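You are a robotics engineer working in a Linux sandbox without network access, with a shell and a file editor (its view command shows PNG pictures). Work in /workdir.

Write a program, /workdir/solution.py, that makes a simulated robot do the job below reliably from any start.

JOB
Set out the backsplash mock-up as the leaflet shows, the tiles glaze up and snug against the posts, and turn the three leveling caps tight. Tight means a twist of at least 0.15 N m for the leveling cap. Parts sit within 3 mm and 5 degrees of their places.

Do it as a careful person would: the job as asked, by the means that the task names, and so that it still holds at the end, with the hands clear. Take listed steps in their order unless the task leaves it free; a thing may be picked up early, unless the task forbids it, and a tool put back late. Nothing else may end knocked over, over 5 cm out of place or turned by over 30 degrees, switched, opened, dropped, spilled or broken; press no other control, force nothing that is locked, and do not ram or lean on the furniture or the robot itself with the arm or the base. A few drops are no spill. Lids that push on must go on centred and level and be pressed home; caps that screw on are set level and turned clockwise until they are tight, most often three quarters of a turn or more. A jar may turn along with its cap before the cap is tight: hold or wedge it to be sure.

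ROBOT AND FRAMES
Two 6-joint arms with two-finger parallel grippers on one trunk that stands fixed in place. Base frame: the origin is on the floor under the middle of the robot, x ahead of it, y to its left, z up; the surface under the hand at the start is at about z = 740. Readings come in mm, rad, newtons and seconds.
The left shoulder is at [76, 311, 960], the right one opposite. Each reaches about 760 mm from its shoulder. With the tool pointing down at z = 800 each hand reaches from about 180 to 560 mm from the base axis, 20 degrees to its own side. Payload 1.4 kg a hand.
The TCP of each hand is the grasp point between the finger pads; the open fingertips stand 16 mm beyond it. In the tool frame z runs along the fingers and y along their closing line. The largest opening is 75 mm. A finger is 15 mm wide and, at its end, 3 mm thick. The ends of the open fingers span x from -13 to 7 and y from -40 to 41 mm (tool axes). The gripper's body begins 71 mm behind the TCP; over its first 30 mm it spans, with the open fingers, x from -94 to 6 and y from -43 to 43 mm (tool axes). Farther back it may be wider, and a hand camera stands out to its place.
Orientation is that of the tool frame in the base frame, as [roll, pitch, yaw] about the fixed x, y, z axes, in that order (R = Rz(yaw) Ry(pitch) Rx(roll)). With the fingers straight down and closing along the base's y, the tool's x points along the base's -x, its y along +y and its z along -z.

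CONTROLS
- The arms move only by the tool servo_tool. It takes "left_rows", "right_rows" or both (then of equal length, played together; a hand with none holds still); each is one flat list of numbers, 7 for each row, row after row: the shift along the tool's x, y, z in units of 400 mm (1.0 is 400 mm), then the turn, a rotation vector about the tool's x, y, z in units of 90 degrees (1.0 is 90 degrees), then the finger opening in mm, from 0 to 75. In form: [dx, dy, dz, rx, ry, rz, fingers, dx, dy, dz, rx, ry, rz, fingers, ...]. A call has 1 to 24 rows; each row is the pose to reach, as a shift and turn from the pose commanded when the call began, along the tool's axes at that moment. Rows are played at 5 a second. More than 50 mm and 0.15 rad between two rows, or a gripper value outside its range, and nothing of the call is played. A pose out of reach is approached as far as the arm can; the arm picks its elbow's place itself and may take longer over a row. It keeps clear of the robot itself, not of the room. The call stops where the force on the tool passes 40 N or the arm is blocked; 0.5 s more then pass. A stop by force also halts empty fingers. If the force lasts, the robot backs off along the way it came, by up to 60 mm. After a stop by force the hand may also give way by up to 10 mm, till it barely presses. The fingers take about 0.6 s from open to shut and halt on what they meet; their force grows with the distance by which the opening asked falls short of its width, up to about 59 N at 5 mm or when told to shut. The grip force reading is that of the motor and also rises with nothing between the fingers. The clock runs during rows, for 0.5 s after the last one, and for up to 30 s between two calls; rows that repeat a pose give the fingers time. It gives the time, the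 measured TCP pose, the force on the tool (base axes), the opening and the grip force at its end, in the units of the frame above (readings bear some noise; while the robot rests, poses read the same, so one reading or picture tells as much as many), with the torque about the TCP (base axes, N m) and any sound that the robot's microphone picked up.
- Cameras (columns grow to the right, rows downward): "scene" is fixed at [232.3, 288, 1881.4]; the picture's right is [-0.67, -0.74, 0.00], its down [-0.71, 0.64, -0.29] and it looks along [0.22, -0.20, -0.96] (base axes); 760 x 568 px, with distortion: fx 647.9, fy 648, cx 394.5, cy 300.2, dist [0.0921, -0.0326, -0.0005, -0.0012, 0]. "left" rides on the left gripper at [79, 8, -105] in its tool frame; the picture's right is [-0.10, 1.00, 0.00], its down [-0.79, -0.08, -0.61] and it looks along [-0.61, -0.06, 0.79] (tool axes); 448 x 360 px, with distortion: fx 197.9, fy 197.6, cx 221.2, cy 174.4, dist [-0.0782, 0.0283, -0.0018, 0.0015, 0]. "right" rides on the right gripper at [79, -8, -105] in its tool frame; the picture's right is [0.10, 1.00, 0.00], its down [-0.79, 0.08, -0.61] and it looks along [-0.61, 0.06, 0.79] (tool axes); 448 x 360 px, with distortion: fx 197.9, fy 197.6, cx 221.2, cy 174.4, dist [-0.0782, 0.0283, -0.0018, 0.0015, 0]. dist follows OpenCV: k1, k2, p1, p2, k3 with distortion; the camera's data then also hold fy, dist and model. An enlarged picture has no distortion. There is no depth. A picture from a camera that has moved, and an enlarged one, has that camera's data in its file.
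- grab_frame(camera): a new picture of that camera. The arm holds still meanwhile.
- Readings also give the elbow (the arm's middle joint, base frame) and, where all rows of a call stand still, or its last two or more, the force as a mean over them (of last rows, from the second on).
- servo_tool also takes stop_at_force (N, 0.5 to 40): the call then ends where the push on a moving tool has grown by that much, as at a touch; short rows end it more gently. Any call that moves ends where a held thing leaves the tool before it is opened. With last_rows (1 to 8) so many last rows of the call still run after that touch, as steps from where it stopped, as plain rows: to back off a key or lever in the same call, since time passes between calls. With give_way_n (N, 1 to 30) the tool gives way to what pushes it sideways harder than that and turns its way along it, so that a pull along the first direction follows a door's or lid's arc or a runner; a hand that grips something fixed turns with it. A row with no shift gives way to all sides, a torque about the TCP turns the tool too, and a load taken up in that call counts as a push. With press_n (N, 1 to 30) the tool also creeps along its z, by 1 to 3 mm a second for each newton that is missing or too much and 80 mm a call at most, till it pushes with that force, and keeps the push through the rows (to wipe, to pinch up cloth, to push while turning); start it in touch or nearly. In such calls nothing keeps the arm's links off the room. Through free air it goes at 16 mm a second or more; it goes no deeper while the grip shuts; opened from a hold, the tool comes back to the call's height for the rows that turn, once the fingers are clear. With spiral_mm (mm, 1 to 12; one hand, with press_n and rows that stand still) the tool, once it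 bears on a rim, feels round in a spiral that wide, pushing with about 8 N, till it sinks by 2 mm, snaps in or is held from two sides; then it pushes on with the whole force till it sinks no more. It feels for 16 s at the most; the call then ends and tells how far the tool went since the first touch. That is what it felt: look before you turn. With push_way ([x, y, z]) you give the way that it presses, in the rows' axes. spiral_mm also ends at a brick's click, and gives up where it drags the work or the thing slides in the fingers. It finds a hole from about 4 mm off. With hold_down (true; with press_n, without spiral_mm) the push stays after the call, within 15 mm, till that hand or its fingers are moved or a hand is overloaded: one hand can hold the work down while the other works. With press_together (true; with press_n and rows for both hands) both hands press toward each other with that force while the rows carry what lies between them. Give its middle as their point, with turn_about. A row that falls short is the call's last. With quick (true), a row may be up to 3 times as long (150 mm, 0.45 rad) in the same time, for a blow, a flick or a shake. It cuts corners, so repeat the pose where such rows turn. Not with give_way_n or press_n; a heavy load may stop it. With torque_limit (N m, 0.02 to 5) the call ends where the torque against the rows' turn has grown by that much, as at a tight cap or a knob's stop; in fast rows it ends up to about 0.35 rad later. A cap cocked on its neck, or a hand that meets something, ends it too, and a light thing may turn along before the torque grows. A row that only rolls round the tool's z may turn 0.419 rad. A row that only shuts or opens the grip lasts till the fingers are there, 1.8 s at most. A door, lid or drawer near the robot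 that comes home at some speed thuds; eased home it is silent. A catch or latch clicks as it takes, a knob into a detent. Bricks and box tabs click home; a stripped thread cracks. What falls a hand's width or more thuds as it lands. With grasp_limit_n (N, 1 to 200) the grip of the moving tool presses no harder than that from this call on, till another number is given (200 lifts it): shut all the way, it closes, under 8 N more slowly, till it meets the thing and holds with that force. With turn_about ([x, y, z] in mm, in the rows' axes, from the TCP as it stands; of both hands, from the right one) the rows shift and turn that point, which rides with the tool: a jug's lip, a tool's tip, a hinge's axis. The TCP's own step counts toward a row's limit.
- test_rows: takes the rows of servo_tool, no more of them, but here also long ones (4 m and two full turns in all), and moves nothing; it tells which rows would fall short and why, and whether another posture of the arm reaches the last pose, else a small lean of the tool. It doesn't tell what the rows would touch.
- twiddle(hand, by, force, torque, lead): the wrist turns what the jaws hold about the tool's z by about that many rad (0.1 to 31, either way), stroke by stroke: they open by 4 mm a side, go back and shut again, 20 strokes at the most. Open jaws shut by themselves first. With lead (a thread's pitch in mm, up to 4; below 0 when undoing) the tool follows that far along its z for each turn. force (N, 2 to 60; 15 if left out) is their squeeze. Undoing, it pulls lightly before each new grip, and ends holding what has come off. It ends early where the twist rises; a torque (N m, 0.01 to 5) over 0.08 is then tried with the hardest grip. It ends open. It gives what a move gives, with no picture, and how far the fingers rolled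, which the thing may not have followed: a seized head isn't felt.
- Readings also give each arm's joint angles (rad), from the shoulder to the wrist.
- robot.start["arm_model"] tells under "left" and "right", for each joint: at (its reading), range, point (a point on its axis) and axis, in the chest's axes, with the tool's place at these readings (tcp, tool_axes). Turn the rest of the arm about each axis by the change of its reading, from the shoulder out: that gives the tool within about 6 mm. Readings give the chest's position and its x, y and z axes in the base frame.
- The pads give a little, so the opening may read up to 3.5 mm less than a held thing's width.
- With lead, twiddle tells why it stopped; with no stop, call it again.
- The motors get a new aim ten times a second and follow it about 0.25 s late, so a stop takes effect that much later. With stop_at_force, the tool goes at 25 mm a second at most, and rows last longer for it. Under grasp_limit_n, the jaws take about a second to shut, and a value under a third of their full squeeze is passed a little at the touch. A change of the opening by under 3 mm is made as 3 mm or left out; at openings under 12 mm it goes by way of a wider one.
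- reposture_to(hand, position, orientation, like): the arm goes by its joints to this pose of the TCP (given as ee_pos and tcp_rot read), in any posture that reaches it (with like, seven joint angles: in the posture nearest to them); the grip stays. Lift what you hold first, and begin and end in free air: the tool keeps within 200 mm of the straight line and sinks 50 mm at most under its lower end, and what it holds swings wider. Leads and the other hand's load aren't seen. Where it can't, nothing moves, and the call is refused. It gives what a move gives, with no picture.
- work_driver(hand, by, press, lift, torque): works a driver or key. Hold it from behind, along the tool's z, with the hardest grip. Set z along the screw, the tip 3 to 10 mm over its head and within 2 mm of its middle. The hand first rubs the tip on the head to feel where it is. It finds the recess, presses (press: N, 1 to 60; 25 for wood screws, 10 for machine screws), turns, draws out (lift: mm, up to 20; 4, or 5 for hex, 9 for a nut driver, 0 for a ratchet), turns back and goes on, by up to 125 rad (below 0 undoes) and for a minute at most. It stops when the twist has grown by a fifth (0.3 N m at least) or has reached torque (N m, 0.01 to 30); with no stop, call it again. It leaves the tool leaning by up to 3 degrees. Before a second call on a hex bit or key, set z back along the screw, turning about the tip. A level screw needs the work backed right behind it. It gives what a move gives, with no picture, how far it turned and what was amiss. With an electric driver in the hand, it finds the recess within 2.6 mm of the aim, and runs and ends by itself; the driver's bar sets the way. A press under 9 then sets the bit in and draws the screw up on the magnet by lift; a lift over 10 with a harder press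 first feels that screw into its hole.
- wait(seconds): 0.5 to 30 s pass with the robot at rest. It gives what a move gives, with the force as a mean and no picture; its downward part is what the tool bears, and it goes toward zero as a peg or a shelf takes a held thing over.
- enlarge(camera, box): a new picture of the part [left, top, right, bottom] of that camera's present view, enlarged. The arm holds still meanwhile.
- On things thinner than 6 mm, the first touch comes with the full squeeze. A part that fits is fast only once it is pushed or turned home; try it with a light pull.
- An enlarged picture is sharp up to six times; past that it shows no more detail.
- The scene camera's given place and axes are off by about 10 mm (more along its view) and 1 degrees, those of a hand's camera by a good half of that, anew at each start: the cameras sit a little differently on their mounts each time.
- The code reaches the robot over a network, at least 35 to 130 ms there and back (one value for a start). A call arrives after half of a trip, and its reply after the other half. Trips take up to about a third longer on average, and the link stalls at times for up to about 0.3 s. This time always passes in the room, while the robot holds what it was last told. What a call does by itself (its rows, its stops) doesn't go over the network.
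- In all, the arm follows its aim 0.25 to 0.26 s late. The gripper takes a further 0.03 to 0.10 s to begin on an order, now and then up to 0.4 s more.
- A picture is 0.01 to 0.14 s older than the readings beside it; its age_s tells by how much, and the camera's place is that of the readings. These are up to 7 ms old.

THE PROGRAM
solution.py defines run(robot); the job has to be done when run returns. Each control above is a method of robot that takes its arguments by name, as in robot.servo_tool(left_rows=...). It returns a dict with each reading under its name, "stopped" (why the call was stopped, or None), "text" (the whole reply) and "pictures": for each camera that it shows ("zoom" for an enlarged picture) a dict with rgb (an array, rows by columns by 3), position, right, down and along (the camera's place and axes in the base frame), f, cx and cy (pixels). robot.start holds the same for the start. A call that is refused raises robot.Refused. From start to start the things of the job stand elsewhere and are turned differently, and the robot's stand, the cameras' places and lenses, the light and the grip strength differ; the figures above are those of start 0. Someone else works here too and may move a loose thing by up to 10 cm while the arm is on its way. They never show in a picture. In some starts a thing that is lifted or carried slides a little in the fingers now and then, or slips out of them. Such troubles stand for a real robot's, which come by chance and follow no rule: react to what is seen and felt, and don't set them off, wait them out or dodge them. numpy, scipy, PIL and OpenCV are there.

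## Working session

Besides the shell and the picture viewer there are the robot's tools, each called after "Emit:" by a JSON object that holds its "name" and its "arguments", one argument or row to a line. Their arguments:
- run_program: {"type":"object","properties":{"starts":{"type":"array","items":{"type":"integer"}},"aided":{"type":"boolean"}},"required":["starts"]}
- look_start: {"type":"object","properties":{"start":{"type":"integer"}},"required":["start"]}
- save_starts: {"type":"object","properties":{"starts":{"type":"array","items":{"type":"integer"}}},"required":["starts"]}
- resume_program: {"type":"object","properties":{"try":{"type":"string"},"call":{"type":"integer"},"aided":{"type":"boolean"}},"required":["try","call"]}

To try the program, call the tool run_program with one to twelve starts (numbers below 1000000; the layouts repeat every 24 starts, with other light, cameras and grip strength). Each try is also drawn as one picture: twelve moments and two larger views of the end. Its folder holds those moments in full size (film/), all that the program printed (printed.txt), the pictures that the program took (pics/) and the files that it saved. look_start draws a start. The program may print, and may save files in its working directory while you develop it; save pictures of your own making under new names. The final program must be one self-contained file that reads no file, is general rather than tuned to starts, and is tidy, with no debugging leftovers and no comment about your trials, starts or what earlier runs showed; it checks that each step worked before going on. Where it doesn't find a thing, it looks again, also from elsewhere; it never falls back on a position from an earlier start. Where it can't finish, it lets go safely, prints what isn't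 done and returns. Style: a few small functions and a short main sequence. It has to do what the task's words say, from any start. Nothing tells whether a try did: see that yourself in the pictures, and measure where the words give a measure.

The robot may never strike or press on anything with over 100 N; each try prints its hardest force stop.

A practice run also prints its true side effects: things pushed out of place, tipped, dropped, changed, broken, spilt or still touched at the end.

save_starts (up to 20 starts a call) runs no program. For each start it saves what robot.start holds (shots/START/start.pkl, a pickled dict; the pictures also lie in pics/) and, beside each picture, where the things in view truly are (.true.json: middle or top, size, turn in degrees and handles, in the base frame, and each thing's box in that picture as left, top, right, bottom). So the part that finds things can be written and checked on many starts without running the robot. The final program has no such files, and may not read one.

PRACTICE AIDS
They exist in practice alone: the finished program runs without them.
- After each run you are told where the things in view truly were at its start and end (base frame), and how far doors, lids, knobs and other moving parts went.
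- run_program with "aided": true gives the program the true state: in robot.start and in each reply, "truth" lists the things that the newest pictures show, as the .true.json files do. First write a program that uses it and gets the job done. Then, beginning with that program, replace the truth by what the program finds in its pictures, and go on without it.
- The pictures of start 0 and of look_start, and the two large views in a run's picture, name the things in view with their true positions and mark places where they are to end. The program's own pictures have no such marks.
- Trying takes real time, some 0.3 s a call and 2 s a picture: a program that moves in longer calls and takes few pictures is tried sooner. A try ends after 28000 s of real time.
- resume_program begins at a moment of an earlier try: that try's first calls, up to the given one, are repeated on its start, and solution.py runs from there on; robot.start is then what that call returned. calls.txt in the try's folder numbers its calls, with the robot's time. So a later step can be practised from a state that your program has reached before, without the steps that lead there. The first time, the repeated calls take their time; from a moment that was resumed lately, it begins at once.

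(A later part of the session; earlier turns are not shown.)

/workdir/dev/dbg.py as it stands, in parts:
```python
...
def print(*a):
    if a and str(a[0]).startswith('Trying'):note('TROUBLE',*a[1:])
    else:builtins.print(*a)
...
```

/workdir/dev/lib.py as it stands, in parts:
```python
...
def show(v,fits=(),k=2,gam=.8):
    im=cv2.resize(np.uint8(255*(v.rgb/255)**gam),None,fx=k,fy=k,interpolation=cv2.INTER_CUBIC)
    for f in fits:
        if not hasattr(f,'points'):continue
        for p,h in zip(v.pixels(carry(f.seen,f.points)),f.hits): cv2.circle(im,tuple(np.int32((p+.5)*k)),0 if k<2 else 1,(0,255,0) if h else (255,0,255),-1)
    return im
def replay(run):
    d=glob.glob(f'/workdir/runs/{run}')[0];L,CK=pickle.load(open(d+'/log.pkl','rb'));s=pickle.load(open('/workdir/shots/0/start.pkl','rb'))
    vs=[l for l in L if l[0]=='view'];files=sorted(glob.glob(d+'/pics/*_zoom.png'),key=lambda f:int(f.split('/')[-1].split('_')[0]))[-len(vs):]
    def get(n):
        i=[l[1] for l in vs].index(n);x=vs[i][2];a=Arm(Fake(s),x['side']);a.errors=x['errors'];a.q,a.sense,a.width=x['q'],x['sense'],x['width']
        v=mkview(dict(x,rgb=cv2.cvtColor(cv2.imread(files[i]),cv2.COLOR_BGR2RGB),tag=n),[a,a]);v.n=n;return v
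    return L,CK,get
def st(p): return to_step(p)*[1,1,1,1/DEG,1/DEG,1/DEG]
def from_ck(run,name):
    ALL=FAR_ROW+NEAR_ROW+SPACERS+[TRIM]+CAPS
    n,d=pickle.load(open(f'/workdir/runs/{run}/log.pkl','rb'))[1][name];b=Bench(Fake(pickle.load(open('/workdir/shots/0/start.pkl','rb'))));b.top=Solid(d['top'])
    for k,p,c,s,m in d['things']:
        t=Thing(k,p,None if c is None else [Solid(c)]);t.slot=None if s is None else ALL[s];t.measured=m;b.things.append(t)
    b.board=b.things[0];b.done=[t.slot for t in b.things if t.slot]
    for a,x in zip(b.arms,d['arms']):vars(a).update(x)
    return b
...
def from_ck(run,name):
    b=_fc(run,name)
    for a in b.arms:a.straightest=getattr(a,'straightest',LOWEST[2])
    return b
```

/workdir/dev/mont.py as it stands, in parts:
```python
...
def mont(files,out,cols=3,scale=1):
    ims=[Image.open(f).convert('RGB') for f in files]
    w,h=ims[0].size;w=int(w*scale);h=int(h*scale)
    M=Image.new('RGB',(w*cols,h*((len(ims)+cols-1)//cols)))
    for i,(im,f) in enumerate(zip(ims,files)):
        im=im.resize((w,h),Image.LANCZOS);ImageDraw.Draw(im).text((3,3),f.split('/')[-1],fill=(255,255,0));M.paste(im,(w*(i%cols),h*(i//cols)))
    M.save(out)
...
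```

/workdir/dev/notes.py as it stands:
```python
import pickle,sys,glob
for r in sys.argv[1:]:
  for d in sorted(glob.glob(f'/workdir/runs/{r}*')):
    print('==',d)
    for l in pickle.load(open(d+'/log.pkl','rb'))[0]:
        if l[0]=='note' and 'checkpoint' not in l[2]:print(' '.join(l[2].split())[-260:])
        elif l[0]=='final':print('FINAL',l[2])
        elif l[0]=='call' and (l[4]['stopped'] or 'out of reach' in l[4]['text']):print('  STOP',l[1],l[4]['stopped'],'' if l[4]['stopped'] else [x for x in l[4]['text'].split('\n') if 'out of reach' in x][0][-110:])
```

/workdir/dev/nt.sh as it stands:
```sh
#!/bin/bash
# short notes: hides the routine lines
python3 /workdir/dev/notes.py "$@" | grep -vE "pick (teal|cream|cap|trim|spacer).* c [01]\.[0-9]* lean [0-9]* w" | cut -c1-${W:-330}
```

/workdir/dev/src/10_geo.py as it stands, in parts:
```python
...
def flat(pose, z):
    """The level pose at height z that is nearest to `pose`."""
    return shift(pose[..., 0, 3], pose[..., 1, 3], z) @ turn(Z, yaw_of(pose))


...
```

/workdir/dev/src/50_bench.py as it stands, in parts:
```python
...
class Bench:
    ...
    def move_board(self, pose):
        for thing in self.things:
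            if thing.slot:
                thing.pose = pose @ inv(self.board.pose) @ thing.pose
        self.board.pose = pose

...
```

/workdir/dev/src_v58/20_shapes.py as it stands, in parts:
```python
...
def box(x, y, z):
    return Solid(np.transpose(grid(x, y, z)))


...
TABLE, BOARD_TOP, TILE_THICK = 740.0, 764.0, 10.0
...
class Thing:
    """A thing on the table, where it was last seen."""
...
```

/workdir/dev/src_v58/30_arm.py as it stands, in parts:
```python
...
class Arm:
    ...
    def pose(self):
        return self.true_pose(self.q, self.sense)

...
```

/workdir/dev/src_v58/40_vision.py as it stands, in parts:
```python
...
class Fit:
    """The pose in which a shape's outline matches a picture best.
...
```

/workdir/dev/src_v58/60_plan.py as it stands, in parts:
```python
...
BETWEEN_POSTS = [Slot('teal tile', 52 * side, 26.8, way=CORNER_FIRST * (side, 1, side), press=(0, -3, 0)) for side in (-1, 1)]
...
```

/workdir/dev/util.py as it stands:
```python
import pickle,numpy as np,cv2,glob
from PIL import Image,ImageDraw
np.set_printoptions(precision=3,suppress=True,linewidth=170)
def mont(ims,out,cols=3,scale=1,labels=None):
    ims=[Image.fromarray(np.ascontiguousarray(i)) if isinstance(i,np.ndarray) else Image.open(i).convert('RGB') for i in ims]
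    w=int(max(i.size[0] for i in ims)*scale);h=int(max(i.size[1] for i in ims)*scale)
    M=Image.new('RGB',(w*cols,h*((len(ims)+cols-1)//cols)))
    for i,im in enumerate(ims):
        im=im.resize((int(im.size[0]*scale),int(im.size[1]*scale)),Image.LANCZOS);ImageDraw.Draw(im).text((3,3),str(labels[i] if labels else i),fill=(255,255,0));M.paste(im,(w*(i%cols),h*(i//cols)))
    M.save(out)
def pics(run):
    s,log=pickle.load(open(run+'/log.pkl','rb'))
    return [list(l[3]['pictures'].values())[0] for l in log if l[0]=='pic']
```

```bash
cd /workdir/dev; cat full.py; cat lib.py; for s in 108 135; do echo == $s; ./nt.sh 058_start$s | grep -n -i "tighten\|TROUBLE\|checkpoint 1[0-2]" | cut -c1-260 | head -14; done; echo; ./nt.sh 054_start111 | grep -i "tighten" | cut -c1-260
```

```text
_fill=fill
def fill(b,slot,*a):
    BB[0]=b
    if len(CK)==0:note(''.join(t.kind[:2] for t in b.things));checkpoint(b,'stock')
    r=_fill(b,slot,*a)
    if r:checkpoint(b,str(ALL.index(slot)))
    else:note('TROUBLE review')
    return r
BB=[None]
def tc(b,t):
    C=min([x for x in P[0].truth or [] if 'cap' in x['name']],key=lambda x:norm(np.array(x['centre'][:2])-t.place[:2]),default=None)
    return () if not C else ('true',C['foot_top_z'][0]-774,C['yaw'],C['tilt'])
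_hc=height_of_cap;HS=[]
def height_of_cap(b,a,c):
    h=_hc(b,a,c);HS.append('%.1f'%h+('/%d'%tc(b,c)[1] if tc(b,c) else ''));return h
_bt=bears_twist
def bears_twist(*a):
    r=_bt(*a);HS.append('T' if r else 'f');return r
_ti=tighten
def tighten(b,c):
    try:return _ti(b,c)
    finally:note('tighten',' '.join(HS),*tc(b,c));HS.clear()
STEPS[-1]=(CAPS,start_cap,tighten)
traced('plan_turning',lambda r,*a:(float(r.cost),r.arm.side,len(r.grasp),'lean',round(np.degrees(np.arccos(-r.grasp[0,2,2])))))
_run=run
def run(robot): harness(robot,_run)
import glob,pickle,json,sys
from util import mont
for _f in sorted(glob.glob('/workdir/dev/src/*.py')): exec(compile(open(_f).read(),_f,'exec'))
np.set_printoptions(precision=2,suppress=True,linewidth=190)
class Fake:
    def __init__(s,start): s.start=start
def mkview(d,arms):
    v=View.__new__(View);v.arm=arms[d['side']!='left'];v.q=d['q'];v.sense=d['sense'];v.width=d['width'];v.rgb=d['rgb'].astype(np.float32);v.f=d['f'];v.centre=d['centre'];v.tag=d['tag'];v.d=d;return v
def load(run):
    s,L=pickle.load(open(f'/workdir/runs/{run}/log.pkl','rb'));arms=[Arm(Fake(s),x) for x in('left','right')]
    return s,arms,[mkview(d,arms) for d in L if 'rgb' in d]
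KIND={'tile mock-up board':'board','cream half tile':'half tile','teal subway tile':'teal tile','cream subway tile':'cream tile','joint spacer':'spacer','edge trim':'trim','leveling cap':'cap'}
def tpose(t): return shift(*t['centre'][:2],764 if 'board' in t['name'] else 740)@turn(Z,t['yaw']*DEG)
def truth(s): return [Thing(KIND[t['name']],tpose(t)) for t in {(t['name'],tuple(t['centre'])):t for t in s['truth']}.values()]
def show(v,fits=(),k=2,gam=.8):
    im=cv2.resize(np.uint8(255*(v.rgb/255)**gam),None,fx=k,fy=k,interpolation=cv2.INTER_CUBIC)
    for f in fits:
        if not hasattr(f,'points'):continue
        for p,h in zip(v.pixels(carry(f.seen,f.points)),f.hits): cv2.circle(im,tuple(np.int32((p+.5)*k)),0 if k<2 else 1,(0,255,0) if h else (255,0,255),-1)
    return im
def replay(run):
    d=glob.glob(f'/workdir/runs/{run}')[0];L,CK=pickle.load(open(d+'/log.pkl','rb'));s=pickle.load(open('/workdir/shots/0/start.pkl','rb'))
    vs=[l for l in L if l[0]=='view'];files=sorted(glob.glob(d+'/pics/*_zoom.png'),key=lambda f:int(f.split('/')[-1].split('_')[0]))[-len(vs):]
    def get(n):
        i=[l[1] for l in vs].index(n);x=vs[i][2];a=Arm(Fake(s),x['side']);a.errors=x['errors'];a.q,a.sense,a.width=x['q'],x['sense'],x['width']
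        v=mkview(dict(x,rgb=cv2.cvtColor(cv2.imread(files[i]),cv2.COLOR_BGR2RGB),tag=n),[a,a]);v.n=n;return v
    return L,CK,get
def st(p): return to_step(p)*[1,1,1,1/DEG,1/DEG,1/DEG]
def from_ck(run,name):
    ALL=FAR_ROW+NEAR_ROW+SPACERS+[TRIM]+CAPS
    n,d=pickle.load(open(f'/workdir/runs/{run}/log.pkl','rb'))[1][name];b=Bench(Fake(pickle.load(open('/workdir/shots/0/start.pkl','rb'))));b.top=Solid(d['top'])
    for k,p,c,s,m in d['things']:
        t=Thing(k,p,None if c is None else [Solid(c)]);t.slot=None if s is None else ALL[s];t.measured=m;b.things.append(t)
    b.board=b.things[0];b.done=[t.slot for t in b.things if t.slot]
    for a,x in zip(b.arms,d['arms']):vars(a).update(x)
    return b
_fc=from_ck
def from_ck(run,name):
    b=_fc(run,name)
    for a in b.arms:a.straightest=getattr(a,'straightest',LOWEST[2])
    return b
== 108
75:[831 t1595] tighten 12.0 12.0 11.4 11.3 10.1 9.0 8.3 7.1 6.4 4.7 3.8 2.9 2.6 3.3 2.8 3.0 4.6 3.2 2.7 3.1 2.7 2.6 3.0
76:[831 t1595] TROUBLE the cap at (0, 0) on the board does not get tight
96:[955 t1807] tighten 3.6 3.3 4.3 3.8 3.9 3.8 4.2 3.6 4.1 4.0 3.4 4.2 3.9 3.8 4.2 3.1 3.5 2.3 3.1 4.0 3.8 4.1 4.2
97:[955 t1807] TROUBLE the cap at (0, 0) on the board does not get tight
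105:[1091 t2171] tighten 3.6 4.4 3.8 4.4 4.2 4.3 4.2 4.4 3.7 4.3 4.2 4.0 4.3 4.3 3.7 4.1 3.9 4.5 4.4 4.2 3.7 4.5 4.2
106:[1091 t2171] TROUBLE the cap at (0, 0) on the board does not get tight
118:[1223 t2478] tighten 3.8 4.3 4.4 4.7 4.6 4.1 4.3 4.4 4.2 4.8 4.0 4.0 4.0 4.4 4.7 4.2 4.1 4.4 4.1 4.2 4.6 4.1 4.6
119:[1223 t2478] TROUBLE the cap at (0, 0) on the board does not get tight
132:[1354 t2773] tighten 3.7 5.3 5.2 4.4 4.4 4.4 4.1 4.7 4.5 4.2 4.5 4.5 5.2 4.5 4.5 4.1 3.8 5.1 5.2 4.4 4.7 4.6 4.4
133:[1354 t2773] TROUBLE the cap at (0, 0) on the board does not get tight
148:[1483 t3047] tighten 3.6 4.3 4.4 4.5 4.4 4.0 3.4 3.9 4.2 3.9 4.1 3.6 4.1 3.6 4.3 4.0 4.4 3.9 4.1 3.6 4.4 3.8 4.2
149:[1483 t3047] TROUBLE the cap at (0, 0) on the board does not get tight
162:[1614 t3348] tighten 4.1 3.7 3.6 4.6 3.8 4.5 4.1 3.5 3.9 4.1 3.9 3.8 3.7 4.2 3.9 4.1 3.8 4.6 3.6 4.2 3.8 4.2 3.3
163:[1614 t3348] TROUBLE the cap at (0, 0) on the board does not get tight
== 135
11:[192 t370] TROUBLE the half tile is not in the fingers
22:[303 t604] TROUBLE the half tile is not where it was
23:[312 t620] TROUBLE the half tile lies the other way round
90:[922 t1842] tighten 12.0 12.0 12.0 12.0 10.5 9.6 8.1 7.0 5.7 4.3 3.7 3.5 4.0 3.8 3.8 4.0 3.5 3.6 3.9 3.9
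91:[922 t1842] TROUBLE the cap at (0, 0) on the board does not get tight
94:[1063 t2254] tighten 4.0 4.0 3.8 4.0 3.9 3.6 3.8 3.6 3.9 3.9 3.6 4.0 3.8 3.8 3.9 4.1 3.6 3.9 3.9 4.2
95:[1063 t2254] TROUBLE the cap at (0, 0) on the board does not get tight
98:[1202 t2659] tighten 3.9 3.5 3.7 3.6 3.8 3.5 3.6 3.6 3.4 3.4 4.1 3.7 3.7 3.4 3.6 3.7 3.4 3.5 3.6 4.0
99:[1202 t2659] TROUBLE the cap at (0, 0) on the board does not get tight
102:[1341 t3074] tighten 4.1 4.0 4.0 3.6 4.0 4.2 3.9 4.2 4.0 3.7 3.8 4.2 4.3 4.0 4.2 3.8 3.8 4.2 4.3 3.7
103:[1341 t3074] TROUBLE the cap at (0, 0) on the board does not get tight
107:[1480 t3483] tighten 3.9 3.8 3.9 3.6 4.2 3.9 3.6 3.7 3.7 3.8 3.9 4.1 3.7 3.6 3.7 4.1 3.9 3.9 3.3 4.0
108:[1480 t3483] TROUBLE the cap at (0, 0) on the board does not get tight
112:[1617 t3886] tighten 4.2 3.9 4.1 3.9 4.0 4.0 3.9 3.9 3.7 4.1 4.0 4.1 3.9 3.9 3.9 4.3 4.0 3.7 3.8 3.9

[735 t1392] tighten 12.0 12.0 12.0 12.0 12.0 12.0 11.8 10.5 9.1 8.0 7.7 8.2 7.6 7.7 7.9 8.0 7.5 7.8 7.6 8.3
[840 t1535] tighten 7.6 7.8 7.7 7.6 7.9 7.4 7.3 7.5 7.4 7.5 7.7 7.4 7.9 7.9 7.2 7.6 7.3 7.6 7.7 7.7
[945 t1682] tighten 6.6 6.7 6.4 6.5 6.3 6.7 6.3 6.6 6.1 6.1 6.5 6.2 6.6 6.1 6.3 6.6 6.2 6.2 6.3 6.8
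[1050 t1880] tighten 6.0 5.8 5.5 5.8 5.7 5.7 5.3 5.3 5.2 5.6 5.7 5.7 5.6 5.6 5.4 5.3 5.5 5.5 5.3 5.8
[1155 t2147] tighten 5.6 5.2 5.4 5.3 5.5 5.0 5.2 5.4 5.3 5.1 5.3 5.2 5.3 5.4 5.5 5.2 5.3 5.5 5.4 5.1
[1258 t2355] tighten 4.5 4.3 4.1 4.0 4.0 3.6 4.2 3.9 4.1 4.1 3.7 4.0 4.1 3.9 4.2 3.8 4.1 3.5 3.7 3.8
[1361 t2564] tighten 4.2 4.1 3.8 4.4 3.8 3.8 3.9 3.8 4.1 3.5 3.7 4.4 4.1 4.0 3.8 4.0 3.7 3.9 3.7 4.0
[1465 t2756] tighten 4.6 3.9 4.0 3.7 3.9 4.0 3.9 4.5 4.5 4.1 3.8 3.8 3.8 4.1 3.8 3.9 3.6 4.1 3.8 4.5
[1584 t2986] tighten 4.8 5.2 5.4 5.4 5.1 5.4 5.2 5.4 5.3 5.1 4.8 4.9 5.2 5.0 5.0 5.4 5.1 4.9 5.1 4.7
[1646 t3121] tighten 2.6 0.0 0.0 0.0 T
[1796 t3453] tighten 10.0 8.8 8.4 7.6 6.3 5.5 4.4 3.5 3.6 1.8 1.1 0.0 0.0 0.0 T
[1932 t3763] tighten 11.3 10.1 8.7 8.3 6.5 5.0 4.0 2.9 0.7 0.1 0.0 T
```

```bash
cd /workdir/dev; cat ov.py; cat > t80.py <<'E'
import sys
from lib import *
run,a,b=sys.argv[1],int(sys.argv[2]),int(sys.argv[3])
L,CK,get=replay(run)
for l in L:
    if a<=l[1]<=b:
        if l[0]=='fit': print(l[1],l[2],round(l[3],2),'guess',st(l[5]),'fit',st(l[6]))
        elif l[0]=='note': print(l[2][:200])
E
python3 t80.py 058_start135 780 935 | cut -c1-200 | head -70
```

```text
import pickle,sys,glob,cv2,numpy as np
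from util import mont
d=glob.glob(f'/workdir/runs/{sys.argv[1]}')[0];L=pickle.load(open(d+'/log.pkl','rb'))[0]
views=[l[1] for l in L if l[0]=='view'];first=views[0];files=sorted(glob.glob(d+'/pics/*_zoom.png'),key=lambda f:int(f.split('/')[-1].split('_')[0]))[-len(views):]
ims=[];lab=[];k=2;sc=.7
for a in sys.argv[2:]:
    if '.' in a: sc=float(a);continue
    n=min(views,key=lambda v:abs(v-int(a)));im=cv2.cvtColor(cv2.imread(files[views.index(n)]),cv2.COLOR_BGR2RGB);im=cv2.resize(im,None,fx=k,fy=k,interpolation=cv2.INTER_CUBIC);t=str(n)
    F=[l for l in L if l[0]=='fit' and l[1]==n and l[7] is not None]
    for kind in {l[2] for l in F}:
        G=[l for l in F if l[2]==kind]
        for l in (G if len(G)<4 else [max(G,key=lambda l:l[3])]):
            t+=f' {kind} {l[3]:.2f}'
            for p,h in zip(l[7],l[8]):cv2.circle(im,tuple(np.int32((p+.5)*k)),1,(0,255,0) if h else (255,0,255),-1)
    ims.append(im);lab.append(t);print(t)
mont(ims,'/tmp/m.png',3 if len(ims)!=4 and sc<.75 else 2 if sc>.55 else 4,sc,lab)
[781 t1450] lower_into 7.35 [ 1.7 -3.9 26.8] [-2.9 -1.1  0.6]
[787 t1467] plan_turning 0.85 right 16 lean 5
789 board 0.91 guess [ 482.8  -109.15  760.35    1.37    0.05  -87.69] fit [ 483.52 -109.99  759.53    1.29   -0.01  -87.8 ]
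790 cap 0.77 guess [ 483.17 -110.34  783.7     1.29   -0.01  -87.8 ] fit [ 482.32 -111.55  785.36    1.08    0.07  -87.81]
798 cap 0.81 guess [ 483.22 -110.29  780.27    1.29   -0.01  -87.8 ] fit [ 482.41 -111.05  783.56    1.25    0.05  -87.8 ]
805 cap 0.82 guess [ 483.22 -110.29  780.27    1.29   -0.01  -87.8 ] fit [ 482.6  -111.75  782.37    1.14    0.06  -87.78]
812 cap 0.84 guess [ 483.22 -110.29  780.27    1.29   -0.01  -87.8 ] fit [ 482.45 -111.37  781.49    1.08    0.07  -87.77]
819 cap 0.86 guess [ 483.22 -110.29  780.23    1.29   -0.01  -87.8 ] fit [ 482.3  -111.08  780.      1.1     0.09  -87.75]
826 cap 0.85 guess [ 483.24 -110.27  778.75    1.29   -0.01  -87.8 ] fit [ 482.5  -110.96  779.11    1.06    0.11  -87.76]
833 cap 0.84 guess [ 483.26 -110.26  777.86    1.29   -0.01  -87.8 ] fit [ 483.   -111.41  777.62    1.21    0.07  -87.8 ]
840 cap 0.84 guess [ 483.28 -110.23  776.37    1.29   -0.01  -87.8 ] fit [ 482.73 -111.5   776.51    1.09    0.06  -87.78]
847 cap 0.88 guess [ 483.29 -110.22  775.26    1.29   -0.01  -87.8 ] fit [ 482.02 -110.57  775.2     1.16    0.08  -87.79]
854 cap 0.85 guess [ 483.31 -110.2   773.95    1.29   -0.01  -87.8 ] fit [ 482.46 -111.31  773.8     1.08    0.09  -87.77]
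859 cap 0.84 guess [ 483.32 -110.19  773.38    1.29   -0.01  -87.8 ] fit [ 482.56 -111.26  773.27    1.12    0.04  -87.76]
866 cap 0.81 guess [ 483.34 -110.17  772.02    1.29   -0.01  -87.8 ] fit [ 482.63 -111.63  773.07    1.22    0.02  -87.78]
873 cap 0.85 guess [ 483.34 -110.17  771.82    1.29   -0.01  -87.8 ] fit [ 482.2  -111.06  773.55    1.15    0.05  -87.78]
880 cap 0.84 guess [ 483.34 -110.17  772.29    1.29   -0.01  -87.8 ] fit [ 482.71 -111.29  773.28    1.07    0.06  -87.74]
887 cap 0.85 guess [ 483.34 -110.17  772.03    1.29   -0.01  -87.8 ] fit [ 482.44 -110.94  773.34    1.13    0.06  -87.78]
894 cap 0.86 guess [ 483.34 -110.17  772.09    1.29   -0.01  -87.8 ] fit [ 482.45 -111.04  773.48    1.05    0.03  -87.79]
899 cap 0.84 guess [ 483.33 -110.18  772.81    1.29   -0.01  -87.8 ] fit [ 481.85 -110.59  773.03    1.11    0.03  -87.8 ]
906 cap 0.84 guess [ 483.34 -110.17  771.78    1.29   -0.01  -87.8 ] fit [ 482.43 -110.93  773.09    1.07    0.05  -87.75]
913 cap 0.83 guess [ 483.34 -110.17  771.84    1.29   -0.01  -87.8 ] fit [ 482.73 -111.37  773.43    1.18    0.04  -87.79]
920 cap 0.83 guess [ 483.34 -110.17  772.18    1.29   -0.01  -87.8 ] fit [ 482.25 -110.96  773.38    1.18    0.01  -87.78]
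[922 t1842] tighten 12.0 12.0 12.0 12.0 10.5 9.6 8.1 7.0 5.7 4.3 3.7 3.5 4.0 3.8 3.8 4.0 3.5 3.6 3.9 3.9
[922 t1842] TROUBLE the cap at (0, 0) on the board does not get tight
[922 t1842] plan_turning 0.85 right 16 lean 5
926 board 0.9 guess [ 483.52 -109.99  759.53    1.29   -0.01  -87.8 ] fit [ 483.5  -109.13  759.27    1.29   -0.11  -87.94]
927 cap 0.78 guess [ 483.29 -109.32  773.12    1.29   -0.11  -87.94] fit [ 482.09 -110.58  773.3     1.15   -0.08  -87.91]
```

```bash
cd /workdir/dev; python3 ov.py 058_start135 789 920 0.9; python3 t80.py 058_start135 0 790 | grep " board " | awk 'NR%3==0' | sed 's/guess.*fit/fit/' | cut -c1-120 | tail -42
```

```text
789 board 0.91
920 cap 0.83
34 board 0.96 fit [ 499.43 -115.6   766.26    0.54    1.84  -93.13]
40 board 0.93 fit [ 494.81 -119.88  763.22    0.44   -0.86  -90.83]
46 board 0.93 fit [ 493.43 -121.18  764.93   -0.21    0.37  -90.52]
52 board 0.96 fit [ 493.01 -122.    764.22   -0.2     0.22  -90.56]
62 board 0.95 fit [ 487.25 -110.4   763.58    0.16   -0.01  -89.03]
68 board 0.95 fit [ 484.74 -110.87  763.55    0.19   -0.06  -88.82]
70 board 0.65 fit [ 489.29 -138.64  763.3    -0.2    -0.37  -88.87]
70 board 0.81 fit [ 488.41 -101.64  763.25   -0.19   -0.54  -88.92]
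70 board 0.81 fit [ 488.41 -101.64  763.26   -0.2    -0.53  -88.92]
70 board 0.81 fit [ 488.74 -107.03  762.94    0.01   -0.24  -88.75]
70 board 0.81 fit [ 488.41 -101.64  763.25   -0.19   -0.55  -88.92]
70 board 0.65 fit [ 489.29 -138.64  763.31   -0.21   -0.37  -88.87]
70 board 0.81 fit [ 488.73 -107.03  762.94    0.01   -0.25  -88.75]
72 board 0.94 fit [ 486.42 -109.43  763.32   -0.23   -0.22  -89.17]
78 board 0.95 fit [ 485.84 -107.44  763.97   -0.02    0.04  -88.86]
145 board 0.93 fit [ 487.33 -107.83  764.2     0.18    0.13  -89.14]
212 board 0.9 fit [ 487.4  -108.61  763.57    0.12    0.33  -88.6 ]
256 board 0.91 fit [ 483.01 -109.81  763.85   -0.21    0.21  -87.33]
327 board 0.85 fit [ 483.96 -112.19  764.1    -0.29    0.33  -87.8 ]
354 board 0.91 fit [ 483.5  -110.35  764.04   -0.62    0.17  -87.61]
370 board 0.91 fit [ 483.23 -111.76  764.59   -0.39    0.41  -87.87]
394 board 0.8 fit [ 482.68 -111.24  765.38   -0.14   -0.3   -87.69]
404 board 0.87 fit [ 482.79 -111.38  765.5    -0.57    0.07  -87.47]
416 board 0.98 fit [ 481.03 -110.26  764.27   -0.31    0.28  -87.71]
459 board 0.92 fit [ 482.61 -111.6   764.43   -0.36   -0.03  -87.75]
471 board 0.96 fit [ 482.72 -110.82  764.06   -0.19    0.17  -87.73]
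502 board 0.95 fit [ 482.77 -111.71  763.8    -0.05   -0.04  -87.55]
520 board 0.96 fit [ 482.92 -111.46  764.04    0.      0.08  -87.63]
536 board 0.96 fit [ 483.23 -112.12  763.69   -0.11    0.13  -87.56]
556 board 0.97 fit [ 483.23 -111.68  764.29    0.17    0.05  -87.66]
569 board 0.93 fit [ 482.41 -111.96  763.76   -0.23    0.19  -87.45]
592 board 0.97 fit [ 483.29 -111.36  763.87   -0.48    0.63  -87.73]
608 board 0.95 fit [ 483.34 -112.53  764.04   -0.04    0.19  -87.67]
617 board 0.96 fit [ 482.22 -109.37  763.75   -0.14    0.12  -87.6 ]
631 board 0.96 fit [ 483.12 -112.35  763.91   -0.15    0.06  -87.56]
643 board 0.97 fit [ 482.22 -110.54  764.27   -0.29    0.12  -87.63]
657 board 0.95 fit [ 483.12 -111.94  763.87   -0.07    0.24  -87.61]
666 board 0.95 fit [ 482.51 -110.93  763.79   -0.12    0.35  -87.47]
675 board 0.96 fit [ 483.13 -112.19  763.81   -0.08    0.07  -87.7 ]
755 board 0.96 fit [ 482.6  -111.29  764.14   -0.09    0.07  -87.75]
775 board 0.96 fit [ 482.8  -109.15  760.35    1.37    0.05  -87.69]
```

View /tmp/m.png

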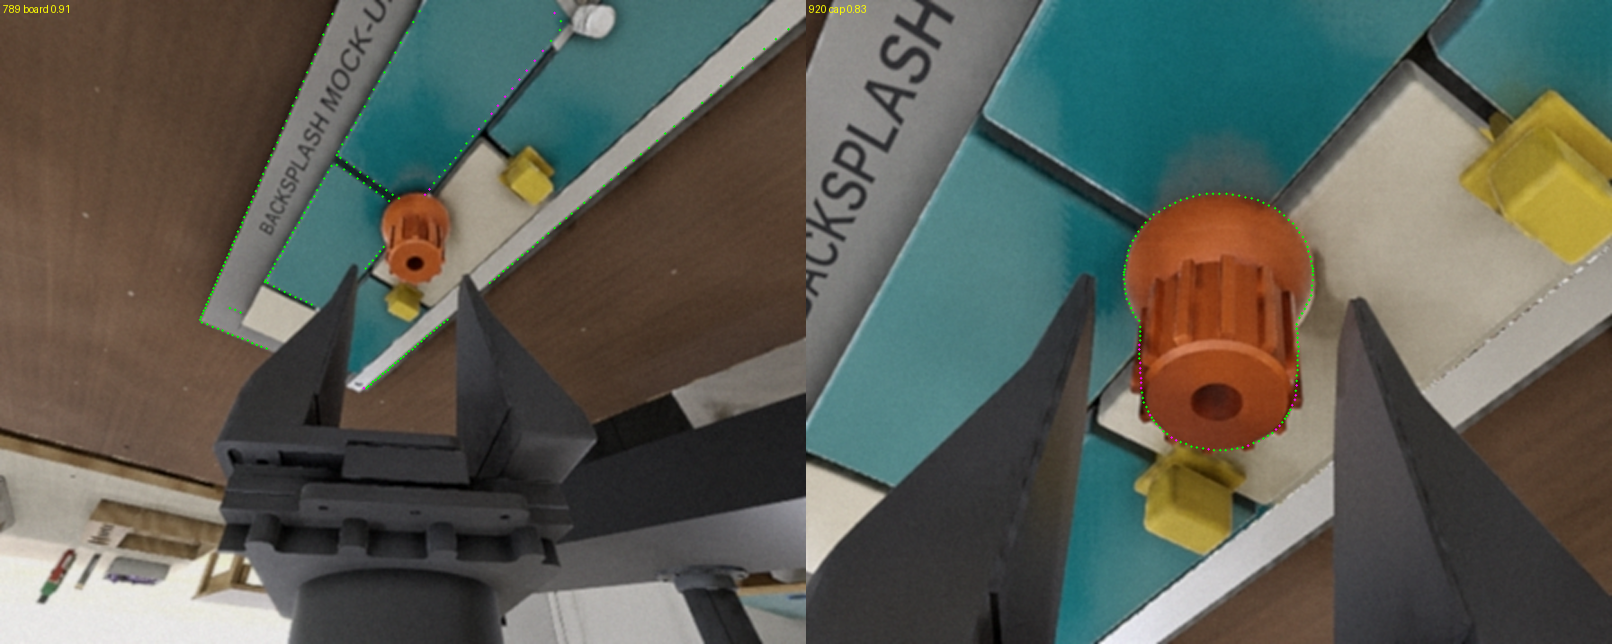

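```bash
cd /workdir/dev; cat > t81.py <<'E'
import sys
from lib import *
import lib
def trial(b,v,guess,mode):
    was=b.board.pose;b.move_board(guess)
    screens=[t for t in b.things if t.slot]
    marks=[t for t in screens if t.slot in BETWEEN_POSTS]
    if mode==1:
        screens=[Thing('trim',t.pose,[box((-190,190),(-25,7),(0,11))]) if t.kind=='trim' else t for t in screens]
    if mode==2:
        screens=[Thing('trim',t.pose,[box((-174,174),(-12,7),(0,13))]) if t.kind=='trim' else t for t in screens]
    f=Fit(v,'board',b.board.pose,np.array([2,2,2,.006,.006,.008]),flat(v.tool,BOARD_TOP),screens,4,marks)
    b.move_board(was);return f
for run in sys.argv[1:]:
    L,CK,get=replay(run)
    if '9' not in CK: continue
    b=from_ck(run,'9');n0=CK['9'][0];ref=b.board.pose
    seen=set();out=[]
    for l in L:
        if l[0]=='fit' and l[2]=='board' and l[1]>n0 and l[1] not in seen and len(seen)<9:
            seen.add(l[1]);v=get(l[1]);r=[]
            for mode in (0,1,2):
                f=trial(b,v,ref,mode);s=st(inv(ref)@f.pose);r.append('%.2f %4.1f %4.1f z%4.1f r%4.1f'%(f.score,s[0],s[1],s[2],s[3]))
            s=st(inv(ref)@l[6]);print(run[4:],l[1],v.arm.side[0],'logged z%4.1f r%4.1f |'%(s[2],s[3]),' | '.join(r))
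E
time python3 t81.py 058_start135 058_start108 054_start111 058_start109 058_start114 2>&1 | tail -50
```

```text
start135 773 r logged z-0.1 r-0.2 | 0.75  0.2  0.8 z-0.2 r-0.2 | 0.75  0.2  0.8 z-0.2 r-0.2 | 0.75  0.2  0.8 z-0.2 r-0.2
start135 775 r logged z 0.2 r-0.3 | 0.65 -0.4  0.8 z 0.2 r-0.1 | 0.65 -0.4  0.8 z 0.2 r-0.1 | 0.65 -0.4  0.8 z 0.2 r-0.1
start135 789 r logged z-4.6 r 1.0 | 0.74  0.5  0.9 z-0.3 r-0.3 | 0.74  0.5  0.9 z-0.3 r-0.3 | 0.74  0.5  0.9 z-0.3 r-0.3
start135 926 r logged z-4.9 r 1.0 | 0.74 -0.1  0.8 z-0.4 r-0.2 | 0.74 -0.1  0.8 z-0.4 r-0.2 | 0.74 -0.1  0.8 z-0.4 r-0.2
start135 1067 r logged z-4.7 r 1.1 | 0.69 -0.7  0.5 z-0.3 r-0.1 | 0.69 -0.7  0.5 z-0.3 r-0.1 | 0.69 -0.7  0.5 z-0.3 r-0.1
start135 1206 r logged z-5.1 r 1.2 | 0.76 -0.2  0.3 z-0.5 r-0.2 | 0.76 -0.2  0.3 z-0.5 r-0.2 | 0.76 -0.2  0.3 z-0.5 r-0.2
start135 1345 r logged z-4.8 r 1.1 | 0.77 -0.5  0.1 z-0.4 r-0.2 | 0.77 -0.5  0.1 z-0.4 r-0.2 | 0.77 -0.5  0.1 z-0.4 r-0.2
start135 1484 r logged z-4.7 r 1.0 | 0.77  0.1  0.5 z 0.0 r-0.2 | 0.77  0.1  0.5 z 0.0 r-0.2 | 0.77  0.1  0.5 z 0.0 r-0.2
start135 1621 r logged z-4.4 r 0.9 | 0.75 -0.2  0.7 z 0.1 r-0.2 | 0.75 -0.2  0.7 z 0.1 r-0.2 | 0.75 -0.2  0.7 z 0.1 r-0.2
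start108 689 r logged z-0.3 r-0.1 | 0.87 -0.6 -0.8 z-0.3 r-0.1 | 0.88 -0.6 -0.8 z-0.3 r-0.1 | 0.88 -0.6 -0.8 z-0.3 r-0.1
start108 691 r logged z-0.6 r-0.2 | 0.92 -1.5 -1.2 z-0.6 r-0.1 | 0.91 -1.5 -1.2 z-0.6 r-0.1 | 0.91 -1.5 -1.2 z-0.6 r-0.1
start108 703 r logged z-0.1 r-0.0 | 0.68 -1.1 -1.2 z-0.3 r 0.1 | 0.68 -1.1 -1.2 z-0.3 r 0.1 | 0.68 -1.1 -1.1 z-0.3 r 0.1
start108 835 r logged z-4.9 r 1.1 | 0.68 -1.9 -1.9 z-0.4 r 0.0 | 0.68 -1.9 -1.9 z-0.4 r 0.0 | 0.68 -1.9 -1.9 z-0.4 r 0.0
start108 959 r logged z-5.4 r 1.1 | 0.67 -0.8 -1.7 z-0.8 r 0.0 | 0.67 -0.8 -1.7 z-0.8 r 0.0 | 0.67 -0.8 -1.7 z-0.8 r 0.0
start108 1095 r logged z-5.6 r 1.1 | 0.71 -1.2 -2.1 z-1.1 r 0.0 | 0.71 -1.2 -2.1 z-1.1 r 0.0 | 0.71 -1.2 -2.1 z-1.1 r 0.0
start108 1227 r logged z-5.8 r 1.2 | 0.66 -1.5 -2.1 z-1.0 r-0.0 | 0.66 -1.5 -2.1 z-1.0 r-0.0 | 0.66 -1.5 -2.1 z-1.1 r 0.0
start108 1358 r logged z-5.1 r 1.2 | 0.64 -2.6 -2.8 z-0.5 r-0.0 | 0.64 -2.6 -2.8 z-0.5 r-0.0 | 0.64 -2.6 -2.8 z-0.5 r-0.0
start108 1487 r logged z-5.3 r 1.2 | 0.69 -2.2 -3.0 z-0.3 r 0.0 | 0.69 -2.2 -3.0 z-0.3 r 0.0 | 0.69 -2.2 -3.0 z-0.3 r 0.0
start111 597 r logged z 0.0 r-0.4 | 0.93 -0.8  0.3 z 0.0 r-0.4 | 0.94 -1.0  0.8 z-0.6 r-0.3 | 0.93 -0.8  0.3 z 0.0 r-0.4
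start111 599 r logged z-0.4 r-0.7 | 0.90 -1.4  0.2 z-0.5 r-0.4 | 0.93 -1.6  0.6 z-1.1 r-0.3 | 0.92 -1.4  0.2 z-0.5 r-0.5
start111 614 r logged z-0.8 r-0.7 | 0.60 -0.3  1.0 z-0.5 r 0.0 | 0.73 -0.2  1.0 z-0.3 r-0.1 | 0.73 -0.2  1.0 z-0.3 r-0.1
start111 616 r logged z-0.5 r-0.5 | 0.74 -1.8  0.1 z-0.6 r-0.1 | 0.88 -1.8  0.2 z-0.8 r-0.1 | 0.74 -1.8  0.1 z-0.5 r-0.1
start111 618 r logged z-0.5 r-0.6 | 0.59  0.5  1.6 z-0.1 r 0.0 | 0.72  0.6  1.6 z 0.1 r-0.1 | 0.72  0.6  1.6 z 0.1 r-0.1
start111 739 r logged z-9.1 r 0.1 | 0.55  0.0  1.3 z-0.9 r 0.1 | 0.71  0.1  1.3 z-0.7 r-0.0 | 0.71  0.1  1.3 z-0.7 r-0.0
start111 844 r logged z-7.8 r 0.1 | 0.64 -1.5  2.0 z-1.0 r 0.1 | 0.71 -1.4  2.0 z-0.7 r-0.1 | 0.71 -1.4  2.0 z-0.7 r-0.1
start111 949 r logged z-6.9 r-0.1 | 0.63 -1.6  2.0 z-0.7 r 0.1 | 0.71 -1.5  2.0 z-0.5 r-0.1 | 0.71 -1.5  2.0 z-0.5 r-0.1
start111 1054 r logged z-6.8 r-0.2 | 0.59 -1.2  2.0 z-0.8 r 0.1 | 0.66 -1.0  2.0 z-0.4 r-0.1 | 0.66 -1.0  2.0 z-0.4 r-0.1
Traceback (most recent call last):
  File "/workdir/dev/t81.py", line 15, in <module>
    L,CK,get=replay(run)
             ~~~~~~^^^^^
  File "/workdir/dev/lib.py", line 22, in replay
    d=glob.glob(f'/workdir/runs/{run}')[0];L,CK=pickle.load(open(d+'/log.pkl','rb'));s=pickle.load(open('/workdir/shots/0/start.pkl','rb'))
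      ~~~~~~~~~~~~~~~~~~~~~~~~~~~~~~~~~^^^
IndexError: list index out of range
real	0m21.542s
user	0m21.513s
sys	0m0.150s
```

```bash
cd /workdir/dev; cat > t82.py <<'E'
import sys
from lib import *
ims=[];lab=[]
for a in sys.argv[1:]:
    run,n=a.split(':');n=int(n)
    L,CK,get=replay(run);b=from_ck(run,'9');v=get(n)
    screens=[t for t in b.things if t.slot];marks=[t for t in screens if t.slot in BETWEEN_POSTS]
    for sc in (1,4):
        f=Fit(v,'board',b.board.pose,sc*np.array([2,2,2,.006,.006,.008]),flat(v.tool,BOARD_TOP),screens,4*sc,marks)
        ims.append(show(v,[f],2));lab.append('%s %.2f z%.1f'%(a,f.score,f.pose[2,3]))
mont(ims,'/tmp/m.png',2,.85,lab)
E
python3 t82.py 058_start135:789 054_start111:614; ls /workdir/runs | grep ^058
```

```text
058_start107
058_start108
058_start114
058_start116
058_start119
058_start120
058_start123
058_start127
058_start128
058_start130
058_start133
058_start135
```

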